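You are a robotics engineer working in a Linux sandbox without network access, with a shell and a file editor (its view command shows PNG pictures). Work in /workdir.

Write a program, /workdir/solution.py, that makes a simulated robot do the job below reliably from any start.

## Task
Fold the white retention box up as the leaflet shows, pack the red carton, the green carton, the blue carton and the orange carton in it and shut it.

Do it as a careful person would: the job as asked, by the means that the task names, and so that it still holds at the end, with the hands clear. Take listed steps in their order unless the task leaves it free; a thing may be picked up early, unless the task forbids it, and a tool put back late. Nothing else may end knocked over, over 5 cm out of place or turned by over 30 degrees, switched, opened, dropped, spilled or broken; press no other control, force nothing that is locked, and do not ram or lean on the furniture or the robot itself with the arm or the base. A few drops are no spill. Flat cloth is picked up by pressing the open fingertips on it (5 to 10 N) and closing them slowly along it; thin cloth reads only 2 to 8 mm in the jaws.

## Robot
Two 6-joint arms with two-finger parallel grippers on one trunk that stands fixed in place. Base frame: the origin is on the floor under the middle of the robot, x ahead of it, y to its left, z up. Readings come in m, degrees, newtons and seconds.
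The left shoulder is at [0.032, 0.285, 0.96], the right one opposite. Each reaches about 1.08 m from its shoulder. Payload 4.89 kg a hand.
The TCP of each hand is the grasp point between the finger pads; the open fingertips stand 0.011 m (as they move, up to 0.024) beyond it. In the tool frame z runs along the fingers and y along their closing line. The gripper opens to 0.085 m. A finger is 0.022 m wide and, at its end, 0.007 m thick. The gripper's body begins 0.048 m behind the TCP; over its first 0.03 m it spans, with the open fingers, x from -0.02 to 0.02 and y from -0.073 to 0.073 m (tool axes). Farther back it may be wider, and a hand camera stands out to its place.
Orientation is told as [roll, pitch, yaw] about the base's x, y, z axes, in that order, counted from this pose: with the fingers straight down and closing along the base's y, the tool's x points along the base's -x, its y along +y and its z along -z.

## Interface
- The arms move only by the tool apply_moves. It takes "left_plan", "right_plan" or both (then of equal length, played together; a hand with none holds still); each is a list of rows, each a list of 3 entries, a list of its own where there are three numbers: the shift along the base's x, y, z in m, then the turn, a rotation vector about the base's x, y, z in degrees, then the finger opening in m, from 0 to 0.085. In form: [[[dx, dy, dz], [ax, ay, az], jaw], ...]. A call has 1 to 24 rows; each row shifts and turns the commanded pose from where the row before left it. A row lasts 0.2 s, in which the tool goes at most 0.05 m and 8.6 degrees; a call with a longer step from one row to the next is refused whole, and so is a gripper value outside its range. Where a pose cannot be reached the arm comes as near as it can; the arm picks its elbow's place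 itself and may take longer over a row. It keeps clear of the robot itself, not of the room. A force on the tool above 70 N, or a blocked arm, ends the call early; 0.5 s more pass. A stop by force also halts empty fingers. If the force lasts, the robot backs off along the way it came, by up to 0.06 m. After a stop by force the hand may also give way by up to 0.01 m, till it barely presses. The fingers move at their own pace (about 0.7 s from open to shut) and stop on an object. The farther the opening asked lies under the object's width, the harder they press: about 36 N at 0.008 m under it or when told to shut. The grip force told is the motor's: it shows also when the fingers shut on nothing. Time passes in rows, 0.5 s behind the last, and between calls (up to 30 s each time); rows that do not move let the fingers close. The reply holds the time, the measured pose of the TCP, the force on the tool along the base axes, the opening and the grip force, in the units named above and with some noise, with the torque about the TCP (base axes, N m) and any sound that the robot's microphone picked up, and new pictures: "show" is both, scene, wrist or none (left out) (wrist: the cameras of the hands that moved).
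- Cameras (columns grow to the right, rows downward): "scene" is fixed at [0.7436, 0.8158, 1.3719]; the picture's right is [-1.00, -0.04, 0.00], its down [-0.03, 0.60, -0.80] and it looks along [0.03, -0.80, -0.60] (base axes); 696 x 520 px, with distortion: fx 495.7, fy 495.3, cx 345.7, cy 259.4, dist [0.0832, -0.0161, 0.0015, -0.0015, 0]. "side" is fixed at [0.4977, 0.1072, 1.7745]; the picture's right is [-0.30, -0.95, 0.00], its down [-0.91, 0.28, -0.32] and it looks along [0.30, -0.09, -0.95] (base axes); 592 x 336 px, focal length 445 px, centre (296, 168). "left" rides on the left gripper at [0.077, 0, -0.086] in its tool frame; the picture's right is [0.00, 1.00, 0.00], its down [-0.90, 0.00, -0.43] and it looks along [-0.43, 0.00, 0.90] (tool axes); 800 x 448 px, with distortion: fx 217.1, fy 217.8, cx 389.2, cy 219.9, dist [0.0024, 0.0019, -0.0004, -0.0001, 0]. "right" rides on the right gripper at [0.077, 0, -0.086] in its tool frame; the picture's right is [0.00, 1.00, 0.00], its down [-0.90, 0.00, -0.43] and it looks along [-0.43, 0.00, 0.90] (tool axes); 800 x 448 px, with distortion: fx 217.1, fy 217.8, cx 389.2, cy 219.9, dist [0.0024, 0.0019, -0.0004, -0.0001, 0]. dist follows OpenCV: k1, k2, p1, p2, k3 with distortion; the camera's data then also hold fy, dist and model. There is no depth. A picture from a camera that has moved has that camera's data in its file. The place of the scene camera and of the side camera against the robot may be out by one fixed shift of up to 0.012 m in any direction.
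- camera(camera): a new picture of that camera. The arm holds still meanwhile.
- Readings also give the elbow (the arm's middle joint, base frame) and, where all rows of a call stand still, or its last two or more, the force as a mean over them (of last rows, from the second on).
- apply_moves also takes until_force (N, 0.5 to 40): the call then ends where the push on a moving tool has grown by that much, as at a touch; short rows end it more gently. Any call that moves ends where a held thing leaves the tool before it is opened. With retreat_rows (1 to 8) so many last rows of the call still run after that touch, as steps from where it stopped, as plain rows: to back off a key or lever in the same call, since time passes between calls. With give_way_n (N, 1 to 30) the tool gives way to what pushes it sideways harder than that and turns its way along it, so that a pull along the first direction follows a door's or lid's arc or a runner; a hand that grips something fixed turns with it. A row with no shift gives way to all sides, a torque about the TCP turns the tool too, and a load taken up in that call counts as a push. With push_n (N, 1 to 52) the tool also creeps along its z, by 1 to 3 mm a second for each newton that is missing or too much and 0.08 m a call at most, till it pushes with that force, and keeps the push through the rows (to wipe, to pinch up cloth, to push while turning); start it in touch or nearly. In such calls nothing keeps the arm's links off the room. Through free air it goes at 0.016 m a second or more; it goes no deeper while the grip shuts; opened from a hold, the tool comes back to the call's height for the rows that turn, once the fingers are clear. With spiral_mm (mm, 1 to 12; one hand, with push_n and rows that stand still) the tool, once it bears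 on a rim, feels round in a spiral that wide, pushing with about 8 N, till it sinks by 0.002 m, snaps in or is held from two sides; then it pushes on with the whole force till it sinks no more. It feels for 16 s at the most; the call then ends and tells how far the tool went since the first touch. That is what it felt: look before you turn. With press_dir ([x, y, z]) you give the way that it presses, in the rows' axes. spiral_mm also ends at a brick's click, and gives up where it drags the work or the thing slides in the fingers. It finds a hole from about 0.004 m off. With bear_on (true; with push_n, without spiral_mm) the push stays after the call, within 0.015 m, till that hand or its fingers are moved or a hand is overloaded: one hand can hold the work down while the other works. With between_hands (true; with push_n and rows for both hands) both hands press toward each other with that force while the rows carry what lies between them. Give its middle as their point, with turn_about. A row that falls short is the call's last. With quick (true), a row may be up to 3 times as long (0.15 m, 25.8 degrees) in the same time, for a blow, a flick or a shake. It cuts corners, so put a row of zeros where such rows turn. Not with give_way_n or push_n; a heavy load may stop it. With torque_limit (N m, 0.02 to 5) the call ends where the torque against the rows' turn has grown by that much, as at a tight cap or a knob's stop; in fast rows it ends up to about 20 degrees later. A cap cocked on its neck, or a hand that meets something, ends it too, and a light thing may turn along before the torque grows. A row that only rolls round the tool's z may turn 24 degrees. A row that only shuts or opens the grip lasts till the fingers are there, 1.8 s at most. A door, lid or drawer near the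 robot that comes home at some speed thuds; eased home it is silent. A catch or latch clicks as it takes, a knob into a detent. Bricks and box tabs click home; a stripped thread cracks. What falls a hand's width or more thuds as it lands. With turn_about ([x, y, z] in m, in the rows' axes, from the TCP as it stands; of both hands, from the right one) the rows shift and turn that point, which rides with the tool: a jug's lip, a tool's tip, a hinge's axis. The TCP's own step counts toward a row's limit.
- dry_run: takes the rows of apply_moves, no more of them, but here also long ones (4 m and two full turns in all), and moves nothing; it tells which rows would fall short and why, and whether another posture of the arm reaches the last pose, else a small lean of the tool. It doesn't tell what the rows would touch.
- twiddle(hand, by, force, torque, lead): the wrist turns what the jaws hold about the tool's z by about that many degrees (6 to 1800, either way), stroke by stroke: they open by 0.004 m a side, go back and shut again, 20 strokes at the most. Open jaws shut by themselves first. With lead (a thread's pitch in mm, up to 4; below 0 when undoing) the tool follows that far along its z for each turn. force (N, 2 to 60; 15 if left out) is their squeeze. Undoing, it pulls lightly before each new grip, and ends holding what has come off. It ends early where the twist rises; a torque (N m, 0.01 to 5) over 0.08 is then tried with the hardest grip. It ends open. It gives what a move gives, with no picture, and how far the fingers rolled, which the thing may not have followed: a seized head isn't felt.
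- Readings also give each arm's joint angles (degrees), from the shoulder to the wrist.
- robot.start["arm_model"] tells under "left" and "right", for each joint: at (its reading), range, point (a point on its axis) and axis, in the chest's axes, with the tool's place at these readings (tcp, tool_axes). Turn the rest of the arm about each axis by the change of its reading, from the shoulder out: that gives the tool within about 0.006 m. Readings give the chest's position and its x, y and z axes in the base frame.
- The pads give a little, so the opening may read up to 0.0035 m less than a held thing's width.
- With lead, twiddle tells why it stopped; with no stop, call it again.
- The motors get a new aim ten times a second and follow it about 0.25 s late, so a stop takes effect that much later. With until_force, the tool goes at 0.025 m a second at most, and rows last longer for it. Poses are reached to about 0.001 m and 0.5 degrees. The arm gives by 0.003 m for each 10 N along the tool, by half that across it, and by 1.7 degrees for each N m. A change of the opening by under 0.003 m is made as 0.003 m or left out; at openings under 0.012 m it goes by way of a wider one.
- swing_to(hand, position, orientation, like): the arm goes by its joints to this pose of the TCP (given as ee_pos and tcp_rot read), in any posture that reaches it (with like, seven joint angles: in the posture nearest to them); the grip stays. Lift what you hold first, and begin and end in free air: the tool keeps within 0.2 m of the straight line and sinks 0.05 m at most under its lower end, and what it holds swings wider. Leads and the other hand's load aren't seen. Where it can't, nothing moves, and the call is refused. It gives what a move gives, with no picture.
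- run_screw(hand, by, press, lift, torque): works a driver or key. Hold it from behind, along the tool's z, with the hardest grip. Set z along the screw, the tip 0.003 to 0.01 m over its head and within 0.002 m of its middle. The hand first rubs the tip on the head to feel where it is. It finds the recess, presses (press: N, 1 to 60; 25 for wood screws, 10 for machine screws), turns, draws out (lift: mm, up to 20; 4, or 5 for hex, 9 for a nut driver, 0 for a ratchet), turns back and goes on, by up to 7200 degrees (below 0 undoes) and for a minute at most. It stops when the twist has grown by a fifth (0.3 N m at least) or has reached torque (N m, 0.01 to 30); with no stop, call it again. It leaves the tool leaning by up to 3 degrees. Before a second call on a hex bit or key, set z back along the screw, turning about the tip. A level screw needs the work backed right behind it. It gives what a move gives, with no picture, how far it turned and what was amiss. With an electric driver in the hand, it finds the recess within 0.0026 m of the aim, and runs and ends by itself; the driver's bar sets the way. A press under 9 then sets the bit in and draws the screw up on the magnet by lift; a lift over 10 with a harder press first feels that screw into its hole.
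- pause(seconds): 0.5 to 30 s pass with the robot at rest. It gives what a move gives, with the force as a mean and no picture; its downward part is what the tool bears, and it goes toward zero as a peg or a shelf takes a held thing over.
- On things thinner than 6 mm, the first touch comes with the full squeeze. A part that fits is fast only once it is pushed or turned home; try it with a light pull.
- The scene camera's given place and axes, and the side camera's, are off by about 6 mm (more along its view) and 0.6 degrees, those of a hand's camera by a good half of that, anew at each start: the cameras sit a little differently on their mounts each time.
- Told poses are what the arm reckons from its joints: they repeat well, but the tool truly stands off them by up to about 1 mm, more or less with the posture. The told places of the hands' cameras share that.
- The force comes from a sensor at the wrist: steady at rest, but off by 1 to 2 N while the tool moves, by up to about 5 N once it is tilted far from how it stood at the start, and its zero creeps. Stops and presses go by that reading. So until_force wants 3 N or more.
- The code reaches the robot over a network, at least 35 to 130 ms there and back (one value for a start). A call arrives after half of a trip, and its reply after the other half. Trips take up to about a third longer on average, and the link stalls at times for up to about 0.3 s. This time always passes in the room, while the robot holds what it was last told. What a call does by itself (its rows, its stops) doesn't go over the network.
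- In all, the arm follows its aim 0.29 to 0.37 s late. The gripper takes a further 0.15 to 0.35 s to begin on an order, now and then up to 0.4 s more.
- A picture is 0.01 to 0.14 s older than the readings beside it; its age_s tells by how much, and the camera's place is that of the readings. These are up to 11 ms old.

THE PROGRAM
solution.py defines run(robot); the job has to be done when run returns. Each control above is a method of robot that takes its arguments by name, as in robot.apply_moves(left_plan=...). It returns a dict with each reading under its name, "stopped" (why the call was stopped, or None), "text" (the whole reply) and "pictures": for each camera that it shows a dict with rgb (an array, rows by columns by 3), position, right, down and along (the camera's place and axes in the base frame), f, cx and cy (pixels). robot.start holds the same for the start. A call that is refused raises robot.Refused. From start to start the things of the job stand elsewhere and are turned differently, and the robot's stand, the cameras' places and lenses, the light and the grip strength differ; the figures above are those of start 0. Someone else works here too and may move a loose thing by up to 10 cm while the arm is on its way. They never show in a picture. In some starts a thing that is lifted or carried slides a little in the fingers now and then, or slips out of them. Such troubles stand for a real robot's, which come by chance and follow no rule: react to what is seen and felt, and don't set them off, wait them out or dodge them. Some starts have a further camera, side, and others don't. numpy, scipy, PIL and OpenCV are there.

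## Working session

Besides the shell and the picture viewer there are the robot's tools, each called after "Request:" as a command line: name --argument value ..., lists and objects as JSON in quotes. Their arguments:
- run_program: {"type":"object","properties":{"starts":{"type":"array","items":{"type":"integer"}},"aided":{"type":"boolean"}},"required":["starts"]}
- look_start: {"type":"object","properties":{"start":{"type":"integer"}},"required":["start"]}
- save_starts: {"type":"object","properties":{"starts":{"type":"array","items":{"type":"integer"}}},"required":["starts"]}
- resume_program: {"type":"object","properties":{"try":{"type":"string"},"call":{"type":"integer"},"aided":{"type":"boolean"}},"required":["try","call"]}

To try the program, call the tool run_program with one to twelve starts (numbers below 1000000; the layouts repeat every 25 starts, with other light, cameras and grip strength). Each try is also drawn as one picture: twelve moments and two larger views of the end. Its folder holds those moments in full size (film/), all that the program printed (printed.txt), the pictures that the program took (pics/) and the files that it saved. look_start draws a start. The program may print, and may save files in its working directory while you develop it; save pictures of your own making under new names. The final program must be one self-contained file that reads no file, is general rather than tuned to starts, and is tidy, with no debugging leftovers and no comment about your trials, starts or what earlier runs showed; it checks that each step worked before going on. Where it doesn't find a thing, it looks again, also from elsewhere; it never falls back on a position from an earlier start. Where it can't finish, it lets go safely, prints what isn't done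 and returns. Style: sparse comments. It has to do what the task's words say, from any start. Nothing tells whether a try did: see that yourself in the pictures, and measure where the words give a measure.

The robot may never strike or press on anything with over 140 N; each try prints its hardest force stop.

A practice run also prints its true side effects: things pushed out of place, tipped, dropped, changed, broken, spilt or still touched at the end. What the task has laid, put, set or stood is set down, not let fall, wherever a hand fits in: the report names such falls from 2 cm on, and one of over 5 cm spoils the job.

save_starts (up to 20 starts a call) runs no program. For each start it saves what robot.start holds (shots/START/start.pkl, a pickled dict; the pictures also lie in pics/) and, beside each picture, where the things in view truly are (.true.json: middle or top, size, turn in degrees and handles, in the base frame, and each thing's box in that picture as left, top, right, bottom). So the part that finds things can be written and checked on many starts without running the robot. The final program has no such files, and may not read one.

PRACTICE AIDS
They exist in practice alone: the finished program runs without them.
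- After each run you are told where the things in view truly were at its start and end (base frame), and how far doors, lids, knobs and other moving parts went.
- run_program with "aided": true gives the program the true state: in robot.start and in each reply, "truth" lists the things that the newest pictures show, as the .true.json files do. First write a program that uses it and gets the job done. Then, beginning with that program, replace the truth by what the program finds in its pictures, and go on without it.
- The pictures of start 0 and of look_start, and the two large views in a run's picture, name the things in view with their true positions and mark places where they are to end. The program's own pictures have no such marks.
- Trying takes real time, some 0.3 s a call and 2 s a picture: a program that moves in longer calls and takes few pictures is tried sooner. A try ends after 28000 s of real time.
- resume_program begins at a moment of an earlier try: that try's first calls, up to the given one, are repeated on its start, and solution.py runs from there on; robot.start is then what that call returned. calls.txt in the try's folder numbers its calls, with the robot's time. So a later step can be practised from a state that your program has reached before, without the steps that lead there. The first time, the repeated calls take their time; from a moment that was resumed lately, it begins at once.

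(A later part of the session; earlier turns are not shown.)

```bash
cd /workdir; ls; wc -l src/*.py; cat src/1_base.py; cat src/3_bot.py
```

```text
dev
last
mont
pics
runs
shots
show
solution.py
spyshow
src
start0
tmp
  111 src/1_base.py
  359 src/2_see.py
  162 src/3_bot.py
  468 src/4_fold.py
  276 src/5_pack.py
   88 src/dev.py
   17 src/x1.py
   13 src/x2.py
    9 src/x3.py
 1503 total
"""Folds a retention box from its flat blank, packs four cartons in it and shuts it.

Lengths are in mm and angles in degrees. The scene is mirrored, if need be, so that the lid lies to the left: L is
the hand on the lid's side, F the hand on the front wall's side. In the box's frame x runs from the near side wall to
the far one and y from the front wall to the lid. Card springs back, so each crease is bent well past its angle.
"""
from collections import namedtuple
from contextlib import suppress
from functools import partial
from itertools import product

import cv2
import numpy as np
from scipy.optimize import least_squares
from scipy.spatial.transform import Rotation

TABLE = 740.0
L, F = 'left', 'right'
OUT = {L: 1, F: -1}
SIDE = {-1: 'near', 1: 'far'}
END = {-1: 'front', 1: 'back'}
UP = np.array([0.0, 0.0, 1.0])
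FINGERS_DOWN = np.diag([-1.0, 1.0, -1.0])

Pose = namedtuple('Pose', 'p R jaw')


class Halt(Exception):
    """The job cannot go on."""


class Blocked(Halt):
    """A move fell short."""


class Slipped(Halt):
    """A carton left the fingers."""


# Geometry

def sin(a):
    return np.sin(np.radians(a))


def cos(a):
    return np.cos(np.radians(a))


def vec(*v):
    return np.array(v, float)


def norm(v):
    return np.linalg.norm(v, axis=-1)


def heading(v):
    return np.degrees(np.arctan2(v[1], v[0]))


def turn(*v):
    return Rotation.from_rotvec(np.radians(v)).as_matrix()


def between(a, b):
    """The shift and the rotation vector that lead from one pose to another."""
    return b.p - a.p, np.degrees(Rotation.from_matrix(b.R @ a.R.T).as_rotvec())


def graded(n, *keys):
    """n rows of figures that pass through the keys, evenly spaced in the first figure."""
    keys = np.array(keys, float)
    first = np.linspace(keys[0, 0], keys[-1, 0], n)
    return np.stack([np.interp(first, keys[:, 0], column) for column in keys.T], 1)


def chain(pose, n, *keys):
    """n poses from each key to the next."""
    return [pose(*k) for a, b in zip(keys, keys[1:]) for k in np.linspace(a, b, n + 1)[1:]]


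def tool(camera=180, lean_x=0, lean_y=0):
    """Fingers down, the camera on the side of that heading, the wrist leaning toward x and y."""
    return turn(-lean_y, lean_x, 0) @ turn(0, 0, camera - 180) @ FINGERS_DOWN


def finger_length(jaw):
    """How far the fingertips stand beyond the TCP."""
    return 11 + 57.2 * (np.sqrt(1 - ((jaw / 2 - 5) / 57.2) ** 2) - 0.755)


def tip_at(p, R, jaw=0, corner=(0, 0)):
    return Pose(p - R @ [*corner, finger_length(jaw)], R, jaw)


def posture(hand, pose):
    """How far the arm stretches for a pose, and the roll of its last joint."""
    flip = np.diag([1.0, OUT[hand], 1.0])
    R = flip @ pose.R @ flip
    wrist = flip @ pose.p - 242 * R[:, 2] - [60, 420, 960]
    plane = turn(0, 0, -heading(wrist) - np.degrees(np.arcsin(min(1, 134 / norm(wrist[:2])))))
    wrist, R = plane @ wrist, plane @ R @ FINGERS_DOWN
    pitch = heading(R[[2, 0], 2])
    return np.hypot(wrist[0] - 100 * cos(pitch), wrist[2] + 100 * sin(pitch)), heading(R[1, [1, 0]])


def reachable(hand, *poses):
    return all(stretch < 800 and abs(roll) < 160 for stretch, roll in (posture(hand, p) for p in poses))


# The robot

class Bot:
    """Both arms and what is known of the scene, in the working frame."""

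    def __init__(self, robot):
        self.robot, self.reading, self.heard = robot, robot.start, ''
        self.mounts = {name: np.zeros(6) for name in (L, F)}
        self.state, self.bent, self.cartons, self.edge = np.zeros(3 + len(BLANK.slot)), set(), {}, None
        self.face(1)

    def face(self, side):
        self.side, self.mirror = side, np.diag([1.0, side, 1.0])
        self.real = {L: L, F: F} if side > 0 else {L: F, F: L}
        self.jaw = {h: min(85, self.width(h)) for h in (L, F)}

    def note(self, reply):
        self.reading = {**self.reading, **reply}
        self.heard += str(reply.get('heard', ''))
        return reply

    def width(self, hand):
        return self.reading[self.real[hand] + '_width'] * 1000

    def pose(self, hand):
        name = self.real[hand]
        R = Rotation.from_euler('xyz', self.reading[name + '_tcp_rot'], degrees=True).as_matrix() @ FINGERS_DOWN
        return Pose(self.mirror @ self.reading[name + '_ee_pos'] * 1000, self.mirror @ R @ self.mirror, self.jaw[hand])

    @property
    def origin(self):
        return vec(*self.state[:2], TABLE)

    @property
    def axes(self):
        return turn(0, 0, self.state[2])

    def angle(self, name):
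        return self.state[BLANK.slot[name]]

    def local(self, p):
        return (p - self.origin) @ self.axes

    def tip(self, hand):
        p, R, _ = self.pose(hand)
        return self.local(p + R[:, 2] * finger_length(self.width(hand)))

    def at(self, p, R, jaw=0, corner=(0, 0)):
        """The pose that puts the fingertips, or a corner of them, at a point of the box's frame."""
        return tip_at(self.origin + self.axes @ p, self.axes @ R, jaw, corner)

    def touching(self, p, normal, R):
        return self.at(p + normal * (abs(normal @ R[:, :2]) @ [11, 7]), R)

    def shifted(self, pose, shift):
        return pose._replace(p=pose.p + self.axes @ shift)

    def by(self, hand, shift=(0, 0, 0), jaw=None):
        pose = self.shifted(self.pose(hand), shift)
        return pose if jaw is None else pose._replace(jaw=jaw)

    def risen(self, hand, height):
        return self.by(hand, UP * max(0, height - self.tip(hand)[2]))

    def via(self, hand, goal):
        """The way to a pose, with a pose between where the last joint has to go the long way round."""
        here = self.pose(hand)
        roll = posture(hand, goal)[1] - posture(hand, here)[1]
        halfway = Pose((here.p + goal.p) / 2, here.R @ turn(0, 0, -OUT[hand] * roll / 2), goal.jaw)
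        return [halfway, goal] if abs(roll) > 130 else [goal]

    def stages(self, paths, step, twist):
        """The paths in short, simultaneous stages."""
        here, stages = {h: self.pose(h) for h in paths}, []
        for i in range(max(map(len, paths.values()))):
            goal = {h: path[min(i, len(path) - 1)] for h, path in paths.items()}
            moves = {h: between(here[h], goal[h]) for h in paths}
            n = max(1, *(np.ceil(max(norm(d) / step, norm(w) / twist) - 1e-6) for d, w in moves.values()))
            stages += [{h: Pose(here[h].p + d * t, turn(*w * t) @ here[h].R, goal[h].jaw) for h, (d, w) in moves.items()}
                       for t in np.arange(1, n + 1) / n]
            here = goal
        return stages

    def plans(self, stages):
        """The rows of one call, and how many of the stages they cover."""
        here, rows, done = {h: self.pose(h) for h in stages[0]}, [], 0
        while done < len(stages) and len(rows) < 24:
            moves = {h: between(here[h], goal) for h, goal in stages[done].items()}
            n = max(1, *(max(norm(d) / 49, norm(w) / 8.55) for d, w in moves.values()))
            rows.append({})
            for h, (d, w) in moves.items():
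                self.jaw[h] = stages[done][h].jaw
                here[h] = Pose(here[h].p + d / n, turn(*w / n) @ here[h].R, self.jaw[h])
                rows[-1][h] = [(self.mirror @ d / n / 1000).round(7).tolist(),
                               (self.side * self.mirror @ w / n).round(4).tolist(), float(self.jaw[h]) / 1000]
            done += n == 1
        return {self.real[h] + '_plan': [row[h] for row in rows] for h in here}, done

    def go(self, paths, step=45, twist=8.4, still=0, holding=False, **options):
        """Moves each hand through its poses; False if a touch that was asked for ends the move."""
        stages = self.stages(paths, step, twist)
        stages += stages[-1:] * still
        while stages:
            plans, done = self.plans(stages)
            reply = self.note(self.robot.apply_moves(**plans, **options))
            stopped = reply['stopped'] or ''
            if holding and any(self.width(h) < self.jaw[h] + 4 for h in paths):
                raise Slipped('a carton slipped out of the fingers')
            if 'left the tool' in stopped:
                done = int(stopped.split('row')[1].split()[0]) - 1
            elif 'as much' in stopped:
                return False
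            elif stopped or any('reach' in key for key in reply):
                raise Blocked(stopped or 'a pose is out of reach')
            stages = stages[done:]
        return True

    def move(self, hand, *poses, **options):
        return self.go({hand: poses}, **options)

    def feel(self, hand, *poses, force=10, step=5):
        """Goes slowly where nothing should be in the way."""
        if not self.move(hand, *poses, step=step, until_force=force):
            raise Blocked('something is in the way of the fingers')

    def press(self, hand, force, still=3, **options):
        self.move(hand, self.by(hand), still=still, push_n=force, press_dir=[0, 0, -1], **options)

    def dwell(self, seconds):
        self.note(self.robot.pause(seconds=seconds))

    def rest(self, *hands, lean=0, y=330):
        self.go({h: [self.risen(h, 130)] for h in hands})
        self.go({h: self.via(h, Pose(vec(720, OUT[h] * y, TABLE + 270), tool(180, -lean), 0)) for h in hands}, still=2)

    def shoot(self, *cameras):
        names = [self.real.get(camera, camera) for camera in cameras]
        return {name: self.note(self.robot.camera(camera=name))['pictures'][name] for name in names}

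    def views(self, pictures):
        return [View(name, picture, self.mirror, self.mounts.get(name, np.zeros(6))) for name, picture in pictures.items()]

    def assume(self, angles):
        for name, angle in angles.items():
            self.state[BLANK.slot[name]] = angle
        self.bent -= set(angles)

    def expect(self, angles):
        """Notes where creases should now rest; the next look measures them."""
        self.assume(angles)
        self.bent |= set(angles)

    def look(self, *hands):
        """Finds the box again in the pictures of these hands."""
        views = self.views(self.shoot(*hands))
        state = track(self.state, views, self.bent)
        if state is None:
            raise Blocked('the box is not in sight')
        self.state, self.bent = state, set()
        return views
```

```bash
cd /workdir; cat src/4_fold.py
```

```text
# Looking round

def survey(b):
    """Finds the table's edge and the flat blank, and mirrors the scene if the lid lies to the right."""
    for y in (330, 220, 440):
        b.rest(L, F, y=y)
        pictures = b.shoot(L, F)
        views = b.views(pictures)
        edges = [table_edge(view) for view in views]
        if None in edges or np.ptp(edges) > 15:
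            continue
        b.edge = np.mean(edges)
        b.state[:3] = b.edge + 200, 0, 0
        b.state = locate(b.state, views, (150, 300), range(0, 360, 4), 10)
        if support(b.state, views) > 0.4:
            if cos(b.state[2]) < 0:
                b.face(-1)
                b.state[1:3] = -b.state[1], 180 - b.state[2]
            b.state[2] = (b.state[2] + 180) % 360 - 180
            return b.views(pictures)
    raise Halt('the blank was not found')


def viewpoint(b, hand):
    spot = vec(25, -110, 135) if hand == F else vec(55, 160, 235) if b.angle('back') > 8 else vec(25, 160, 135)
    poses = [b.at(spot, tool(180, -lean, 8 * OUT[hand])) for lean in range(0, 41, 8)]
    return next((pose for pose in poses if reachable(hand, pose)), poses[-1])


def inspect(b, *hands):
    """Looks at the box from above."""
    goals = {h: viewpoint(b, h) for h in hands}
    b.go({h: [b.risen(h, b.local(goal.p)[2] - 30)] for h, goal in goals.items()})
    b.go({h: b.via(h, goal) for h, goal in goals.items()}, still=2)
    return b.look(*hands)


def overview(b):
    try:
        return inspect(b, L, F)
    except Blocked:
        b.rest(L, F, y=250)
        b.look(L, F)
        return inspect(b, L, F)


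def calibrate(b, survey_views):
    """Fits the hand cameras' mounts to several views of the flat blank."""
    views = overview(b)
    for camera, lean, x, y, z in ((90, 25, 0, 130, 110), (130, 0, 40, 140, 150)):
        b.go({h: [b.at(vec(x, 30 + out * y, z), tool(out * camera, 0, out * lean))] for h, out in OUT.items()}, still=2)
        views += b.views(b.shoot(L, F))
    b.state = refine(b.state, views, 0.5, reaches=(8, 6, 4, 3, 2, 2, 1.5), mounts=b.mounts)
    if support(b.state, views) < 0.7:
        raise Halt('the blank does not match its outline')
    for view in survey_views:
        view.correct(b.mounts[view.name])
    b.edge = np.mean([table_edge(view) or b.edge for view in survey_views])
    overview(b)


# Placing the box with its near side over the table's edge, where a finger gets under it

def work_place(b):
    return vec(max(b.edge + 53, 618), -20, 0)


def slide(b, hands, slack=0):
    """Takes the hands along as if they were fixed to the box on its way to the work place."""
    grips = {h: (b.local(b.pose(h).p), b.axes.T @ b.pose(h).R) for h in hands}
    paths = {h: [] for h in hands}
    for place in np.linspace(b.state[:3], work_place(b) - [slack, 0, 0], 7)[1:]:
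        b.state[:3] = place
        for h, (p, R) in grips.items():
            paths[h].append(Pose(b.origin + b.axes @ p, b.axes @ R, b.jaw[h]))
    b.go(paths, step=14, twist=3, still=1)


def notches(b):
    """For each hand, the fingertips' pose in one of two opposite notches of the flat blank."""
    def notch(hand, sx, lean, out, z):
        p, way = ((100.3, -140.7), (11, -11)) if hand == F else ((120.5, 140.7), (19, 8))
        x, y = p + out * vec(*way)
        return b.at(vec(sx * x - 11, y, z), tool(180, -lean * (sx > 0)), corner=(11, 0))

    for lean in range(0, 37, 6):
        pairs = [{h: partial(notch, h, sx * OUT[h], lean) for h in (F, L)} for sx in SIDE]
        pairs = [pair for pair in pairs if all(reachable(h, pose(1, 0), pose(1, 130)) for h, pose in pair.items())]
        if pairs:
            return min(pairs, key=lambda pair: max(pose(1, 0).p[0] for pose in pair.values()))
    raise Halt('the blank is out of reach')


def slide_flat(b):
    b.go({h: b.via(h, pose(1, 130)) for h, pose in notches(b).items()}, still=2)
    b.look(L, F)
    pair = notches(b)
    b.go({h: [pose(1, 60), pose(1, 6)] for h, pose in pair.items()})
    depth = {}
    for h, pose in pair.items():
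        b.move(h, pose(1, -3.5), step=1.2, until_force=4)
        depth[h] = b.pose(h).p[2] - pose(1, 0).p[2]
        if depth[h] > 0.7:
            raise Blocked('a finger came down on the blank')
    b.go({h: [pose(0, depth[h])] for h, pose in pair.items()}, step=8)
    slide(b, pair, slack=4)
    b.go({h: [pose(0.4, 0), pose(0.6, 60)] for h, pose in pair.items()})


def slide_by_wall(b, sx):
    def pose(z, jaw):
        return b.at(vec(sx * 91.4, -15, z), tool(-90), jaw)

    opening = 30 + 106 * abs(cos(b.angle(SIDE[sx])))
    b.expect({SIDE[sx]: b.angle(SIDE[sx])})
    b.move(F, *b.via(F, pose(110, opening)), pose(62, opening), still=2)
    b.feel(F, pose(30, opening))
    b.move(F, pose(30, 2), still=2)
    slide(b, [F])
    b.move(F, b.by(F, jaw=30), still=2)
    b.move(F, pose(100, 30))


def withdraw(b):
    """Frees both hands after a move that went wrong."""
    b.go({h: [b.by(h, jaw=b.width(h) + 18 if 1 < b.jaw[h] < 60 else None)] for h in (L, F)}, still=2)
    for hand in (L, F):
        with suppress(Blocked):
            b.move(hand, b.by(hand, -60 * b.axes.T @ b.pose(hand).R[:, 2]), step=15)


def attempt(b, act, *arguments):
    """Does one step, frees the hands if it goes wrong, and looks at the outcome."""
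    try:
        act(b, *arguments)
    except Blocked:
        withdraw(b)
    return overview(b)


def place(b, margin):
    for _ in range(6):
        if (abs(b.state[:3] - work_place(b)) < [margin, 2.5 * margin, margin / 2]).all():
            return
        upright = [sx for sx, side in SIDE.items() if b.angle(side) > 62]
        attempt(b, partial(slide_by_wall, sx=upright[-1]) if upright else slide_flat)
    raise Halt("the box did not come to the table's edge")


# Folding

def fold(b, act, least, margin=15):
    """Repeats a step on the creases that rest under their least angle."""
    for tries in range(3):
        short = [name for name in least if b.angle(name) < least[name]]
        if not short:
            return
        place(b, margin)
        attempt(b, act, short, tries)
    for name in least:
        if b.angle(name) < least[name] - 5:
            raise Halt(f'the {name} panel does not stay folded')


def hold(b, hand, x, y, R, force=35, jaw=0):
    """Pins the card to the table; the other hand then looks where it has settled."""
    b.move(hand, *b.via(hand, b.at(vec(x, y, 100), R, jaw)), b.at(vec(x, y, 68), R, jaw))
    b.feel(hand, b.at(vec(x, y, 14), R, jaw))
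    b.press(hand, force, bear_on=True)
    b.look(F if hand == L else L)


def unhold(b, hand):
    b.move(hand, b.by(hand, 20 * UP), b.by(hand, vec(0, 30 * OUT[hand], 90)))


def crack_far_side(b, _, tries):
    """Pins the far side and tilts the rest of the blank, so that this side stands off the table afterwards."""
    R, top = tool(180, -40, -8), 42 + 4 * tries

    def pose(a, out=0):
        return b.at(vec(91.4 - 235.8 * cos(a) - out, -25, 235.8 * sin(a)) + 20 * R[:, 2], R, corner=(-11, 0))

    hold(b, L, 112, 10, tool(90, 0, 10), force=25)
    b.expect({'far': 15})
    b.move(F, b.at(vec(-120, -130, 110), tool(180, 0, -10)), b.shifted(pose(0, 27), 70 * UP), pose(-1, 27), pose(-1))
    b.move(F, *map(pose, np.linspace(0, top, 8)), still=2)
    b.dwell(1.5)
    b.move(F, *map(pose, np.linspace(top, 16, 4)[1:]))
    b.move(L, b.by(L, 40 * UP))
    b.move(F, pose(8), pose(-1), pose(-1, 35), b.shifted(pose(0, 35), 80 * UP))


def beside(b, sx, r, z, lean, y=-25):
    """The fingertips r outside a side's crease."""
    return b.at(vec(sx * (91.4 + r), y, z), tool(180, sx * lean, -8), corner=(sx * 11, 0))


def raise_side(b, sx, top):
    def against(a, lean, depth):
        slope = max(a, 90 - lean)
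        return beside(b, sx, 53 * cos(a) + 1.5 * sin(a) - depth * cos(slope),
                      1.5 + 53 * sin(a) - 1.5 * cos(a) - depth * sin(slope), lean)

    side = SIDE[sx]
    if b.angle(side) > 60:
        first = [(b.angle(side) - 12, 12, 12)]
    else:
        first = [(-8, 40, 14), (60, 25, 12)] if sx < 0 else [(20, 8, 15), (55, 8, 12)]
    path = [against(*k) for k in graded(22, *first, (110, 12, 12), (140, 5, 12), (top, 5, 12))]
    passing = b.at(vec(sx * 120, -130, 110), tool(180, 0, -10))
    b.expect({side: 90, f'{side} front ear': -35, f'{side} back ear': -35})
    b.move(F, passing, b.shifted(path[0], vec(sx * 25, 0, 85)), b.shifted(path[0], vec(sx * 20, 0, 0)))
    b.move(F, *path, still=2)
    b.dwell(3)
    b.move(F, against(130, 8, 12), against(110, 10, 12), against(80, 10, 12), beside(b, sx, 40, 90, 5), passing)


def raise_sides(b, short, tries):
    hold(b, L, 0, 30, tool(90, 0, 30))
    for sx, side in SIDE.items():
        if side in short:
            raise_side(b, sx, 163 + 2 * tries)
    unhold(b, L)


def fork(b, hand, pose, start, top, rest, seconds, lead=6):
    """Turns a panel that lies between the almost shut fingers past its angle, and brings it back."""
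    b.move(hand, pose(start, 6), still=2)
    b.move(hand, *[pose(a, 6, lead=lead) for a in np.linspace(start, top, 2 + int(top - start) // 8)[1:]], still=2)
    b.dwell(seconds)
    b.move(hand, *[pose(a, 6, lead=ahead) for a, ahead in graded(9, (top, lead), (rest, 0))[1:]])
    b.move(hand, pose(rest, 25), still=2)


def fold_ear(b, hand, sx, top, rest):
    sy = OUT[hand]
    name = f'{SIDE[sx]} {END[sy]} ear'
    start = b.angle(name)

    def pose(a, jaw, z=33, lead=0):
        return b.at(vec(sx * (91.4 - 47 * sin(a)), sy * (73.2 + 47 * cos(a)), z),
                    tool(90 * sy + sx * sy * (a + lead) + 180 * (sx < 0)), jaw)

    b.expect({name: rest, SIDE[sx]: 88})
    b.move(hand, *b.via(hand, pose(start, 50, 90)), pose(start, 50, 66), still=2)
    b.feel(hand, pose(start, 50))
    fork(b, hand, pose, start, top, rest + 2, 3, lead=9.5)
    b.move(hand, pose(rest + 2, 25, 90))


def fold_ears(b, short, tries):
    hand, helper = (F, L) if 'front' in short[0] else (L, F)
    if helper == L:
        hold(b, L, 0, 30, tool(90, 0, 30))
    else:
        hold(b, F, -20, -15, tool(-90, -8, -27))
    top, rest = (144, 83) if hand == F else (151, 89)
    for name in short:
        fold_ear(b, hand, -1 if 'near' in name else 1, top + 3 * tries, rest)
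    unhold(b, helper)


def lift(b, hand, r, x, top):
    """Raises the front or the back wall with a finger that reaches under it from beyond the table's edge."""
    sy, R = OUT[hand], tool(180, -55)
    x = min(x, b.local(vec(b.edge, b.origin[1] + sy * (76.5 + r), 0))[0] - 19)

    def pose(a, out=0):
        p = vec(x - out, sy * (76.5 + r * cos(a) + 1.5 * sin(a)), 1.5 + r * sin(a) - 1.5 * cos(a))
        return b.at(p + 18 * R[:, 2], R, corner=(-11, -7 * sy))

    b.move(hand, b.at(vec(-150, sy * (50 + r), b.tip(hand)[2]), tool(180, -30, 10 * sy)),
           b.shifted(pose(0, 32), 60 * UP), pose(-2, 32), pose(-2))
    b.move(hand, *map(pose, np.linspace(0, top, 14)), still=2)
    b.dwell(2)
    b.move(hand, *map(pose, np.linspace(top, 0.4 * top, 5)[1:]), pose(0.4 * top, 36))


def square_side(b, sx):
    """Pushes a side upright, so that its ear fits under the wall top."""
    b.move(F, beside(b, sx, 22, 115, 6, -45), beside(b, sx, 22, 44, 6, -45), still=1)
    b.move(F, beside(b, sx, -0.5, 44, 6, -45), step=5, still=8)
    b.move(F, beside(b, sx, 15, 44, 6, -45), beside(b, sx, 15, 115, 6, -45))


def on_inner_wall(x, wall, top, inner, r, off=0):
    """A point off the inner wall's outer face, r from its crease, and that face's normal."""
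    angles = np.cumsum([wall, top, inner])
    normal = vec(0, -sin(angles[2]), -cos(angles[2]))
    p = vec(x, -76.5 - cos(angles) @ [53.1, 6.8, r], 1.5 + sin(angles) @ [53.1, 6.8, r])
    return p + normal * (1.5 + off), normal


def roll_over(b):
    """Rolls the wall top and the inner wall over the upright front wall, and lets them spring back."""
    def pose(wall, top, inner, r, lean, off=0):
        return b.touching(*on_inner_wall(-30, wall, top, inner, r, off), tool(180, 0, -lean))

    b.expect({'front': 52, 'top': 55, 'inner': 18})
    b.move(F, b.at(vec(-60, -215, 130), tool(180, -10, -25)), b.at(vec(-70, -215, 70), tool(180, -20, -35)),
           pose(40, 0, 0, 39, 56, 12), pose(44, 0, 0, 39, 56))
    b.move(F, *chain(pose, 6, (44, 0, 0, 39, 56), (90, 0, 0, 32, 42)), still=1)
    b.move(F, *chain(pose, 8, (90, 0, 0, 32, 42), (90, 50, 8, 11, 26)), still=1)
    b.move(F, *chain(pose, 6, (90, 50, 8, 11, 26), (90, 97, 12, 13, 5)), still=1)
    b.dwell(1.5)
    b.move(F, *chain(pose, 4, (90, 97, 12, 13, 5), (90, 97, 14, 26, 5), (90, 97, 42, 38, 5)), still=1)
    b.dwell(1.5)
    b.move(F, *chain(pose, 7, (90, 97, 42, 38, 5), (53, 56, 20, 34, 30)), pose(53, 56, 20, 34, 30, 25))


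def tuck(b):
    """One finger closes the inner wall down while the other keeps the front wall upright; they end pinching both."""
    def pose(wall, top, inner, lean, gap, off=0):
        return b.at(on_inner_wall(-50, wall, top, inner, 41, off)[0], tool(180, 0, -lean), gap, (0, gap / 2))

    def outer(lean):
        return -78.3 + min(0, 38 * sin(lean))

    def astride(top, inner, lean):
        return pose(90, top, inner, lean, (on_inner_wall(0, 90, top, inner, 41)[0][1] - outer(lean)) / cos(lean))

    start = 52, 55, 18, 48, 62
    b.expect({'front': 50, 'top': 50, 'inner': 60})
    b.move(F, pose(*start, off=25), still=3)
    b.move(F, pose(*start), *chain(pose, 12, start, (88, 68, 26, 20, 54)), still=1)
    b.move(F, *chain(astride, 9, (72, 28, 18), (92, 35, 8), (97, 57, -4)), still=1)
    # The tabs meet the floor here; rolling the squeezing fingers lifts them over it.
    height = b.tip(F)[2]
    for lean in (-4, -1, 2, 5, 2, 0):
        gap = b.width(F)
        pinch = b.at(vec(-50, outer(lean) + gap / 2, height), tool(180, 0, -lean), gap)
        b.move(F, pinch._replace(jaw=max(gap - 8, 2)), still=2)
    if not 6 < b.width(F) < 14:
        raise Blocked('the inner wall did not go down')


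def seat(b):
    """L presses on the wall top while F works the tabs into their slots."""
    R = tool(90, 12, 14)
    b.move(L, b.by(L, 20 * UP), b.at(vec(45, 10, 90), R), b.at(vec(50, -72, 90), R), still=1)
    b.move(L, b.at(vec(50, -72, 66), R))
    for _ in range(4):
        b.press(L, 22, bear_on=True)
        for jaw in (4, 13):
            b.move(F, b.by(F, jaw=jaw), still=2)
        b.press(L, 45)
        if b.heard.count('click') >= 2:
            b.assume({'top': 94, 'inner': 86, 'near': 90, 'far': 90, 'near front ear': 90, 'far front ear': 90})
            b.expect({'front': 90})
            break
    b.move(L, b.by(L, 35 * UP), b.by(L, vec(0, 110, 60)))
    b.move(F, b.by(F, jaw=32), still=2)
    b.move(F, b.by(F, 75 * UP))


def fold_front(b, *_):
    hold(b, L, 28, 18, tool(90, 5, 25))
    if b.angle('front') < 38:
        b.expect({'front': 48})
        lift(b, F, 88, -86, 88)
        inspect(b, F)
        if b.angle('front') < 38:
            raise Blocked('the front wall did not rise')
    for sx in SIDE:
        square_side(b, sx)
    if b.angle('top') + b.angle('inner') < 55:
        roll_over(b)
    tuck(b)
    seat(b)


def hold_for_lid(b):
    hold(b, F, 12, -10, tool(-90, 12, -18))


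def raise_back(b, *_):
    """Swings the back wall upright; it springs back to about a third of that."""
    hold_for_lid(b)
    b.expect({'back': 37, 'lid': 8})
    if b.angle('flap') < 20:
        lift(b, L, 215, -78, 92)
    else:
        lift(b, L, 170, -88.5, 92)
    b.move(L, b.by(L, vec(-30, 15, 70)))
    unhold(b, F)


class Lid:
    """The lid's frame: x as in the box, u along it from its hinge, n out of its inner face."""

    def __init__(self, b, back, lid):
        self.b, self.axes = b, turn(back + lid - 90, 0, 0)
        self.hinge = vec(0, 76.5 + 53.2 * cos(back), 1.5 + 53.2 * sin(back))

    def point(self, x, u, n):
        return self.hinge + self.axes @ vec(x, -n, u)

    def at(self, x, u, n, R, jaw=0):
        return self.b.at(self.point(x, u, n), self.axes @ R, jaw)


def fork_wing(b, lid, sx):
    def pose(a, jaw, u=106, lead=0):
        return lid.at(sx * (87 + 33 * cos(a)), u, 33 * sin(a), tool(180 - sx * (a + lead), 0, -12 * sin(a)), jaw)

    start = b.angle(f'{SIDE[sx]} wing')
    b.expect({f'{SIDE[sx]} wing': 59})
    b.move(L, lid.at(0, 240, 20, tool()), pose(start, 70, 215), still=2)
    b.move(L, pose(start, 70))
    fork(b, L, pose, start, 105, 60, 1.5)
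    b.move(L, pose(60, 25, 215))


def fork_flap(b, lid, top):
    def pose(a, jaw, out=0, lead=0):
        r = 24 + out * cos(30)
        return lid.at(-25 - out * sin(30), 143 + r * cos(a), r * sin(a), turn(a + lead, 0, 0) @ tool(180, -30), jaw)

    start = b.angle('flap')
    b.expect({'flap': 58})
    b.move(L, lid.at(0, 240, 20, tool()), pose(start, 60, 45), still=2)
    b.move(L, pose(start, 60))
    fork(b, L, pose, start, top, 60, 1.5)
    b.move(L, pose(60, 25, 45))


def fork_lid_parts(b, short, tries):
    hold_for_lid(b)
    lid = Lid(b, b.angle('back'), b.angle('lid'))
    b.expect({name: b.angle(name) for name in ('back', 'lid')})
    for sx, side in SIDE.items():
        if f'{side} wing' in short:
            fork_wing(b, lid, sx)
    if 'flap' in short:
        fork_flap(b, lid, 105 + 4 * tries)
    unhold(b, F)


def press_wing(b, sx, top):
    """Leans a wing inward, lays the lid on the table by it and presses it almost flat."""
    back, lid = b.angle('back'), b.angle('lid')

    def pose(raised, x, n, lean):
        return b.at(Lid(b, raised * back, raised * lid).point(sx * x, 85, n), tool(180, sx * lean), corner=(sx * 11, 0))

    def on_wing(a):
        return pose(0, 87 + 33.7 * cos(a) + 1.5 * sin(a), 33.7 * sin(a) - 1.5 * cos(a), 5)

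    b.expect({f'{SIDE[sx]} wing': 87, 'back': 25, 'lid': 5})
    b.move(L, pose(1, 130, 100, 8), pose(1, 130, 20, 8))
    b.move(L, pose(1, 108, 20, 8), pose(1, 80, 30, 8), step=8, still=1)
    b.move(L, *[pose(raised, 80, 30, 8) for raised in np.linspace(1, 0, 7)[1:]], still=1)
    b.move(L, *map(on_wing, np.linspace(112, top, 7)), still=2)
    b.dwell(3)
    b.move(L, *map(on_wing, np.linspace(top, 110, 5)[1:]),
           pose(0.4, 82, 30, 8), pose(0.4, 115, 30, 8), pose(0.4, 115, 110, 8))


def press_wings(b, short, tries):
    hold(b, F, 0, -5, tool(-90, 0, -18), force=42, jaw=84)
    for name in short:
        if b.bent:
            inspect(b, L)
        press_wing(b, -1 if 'near' in name else 1, 157 + 2 * tries)
    unhold(b, F)
```

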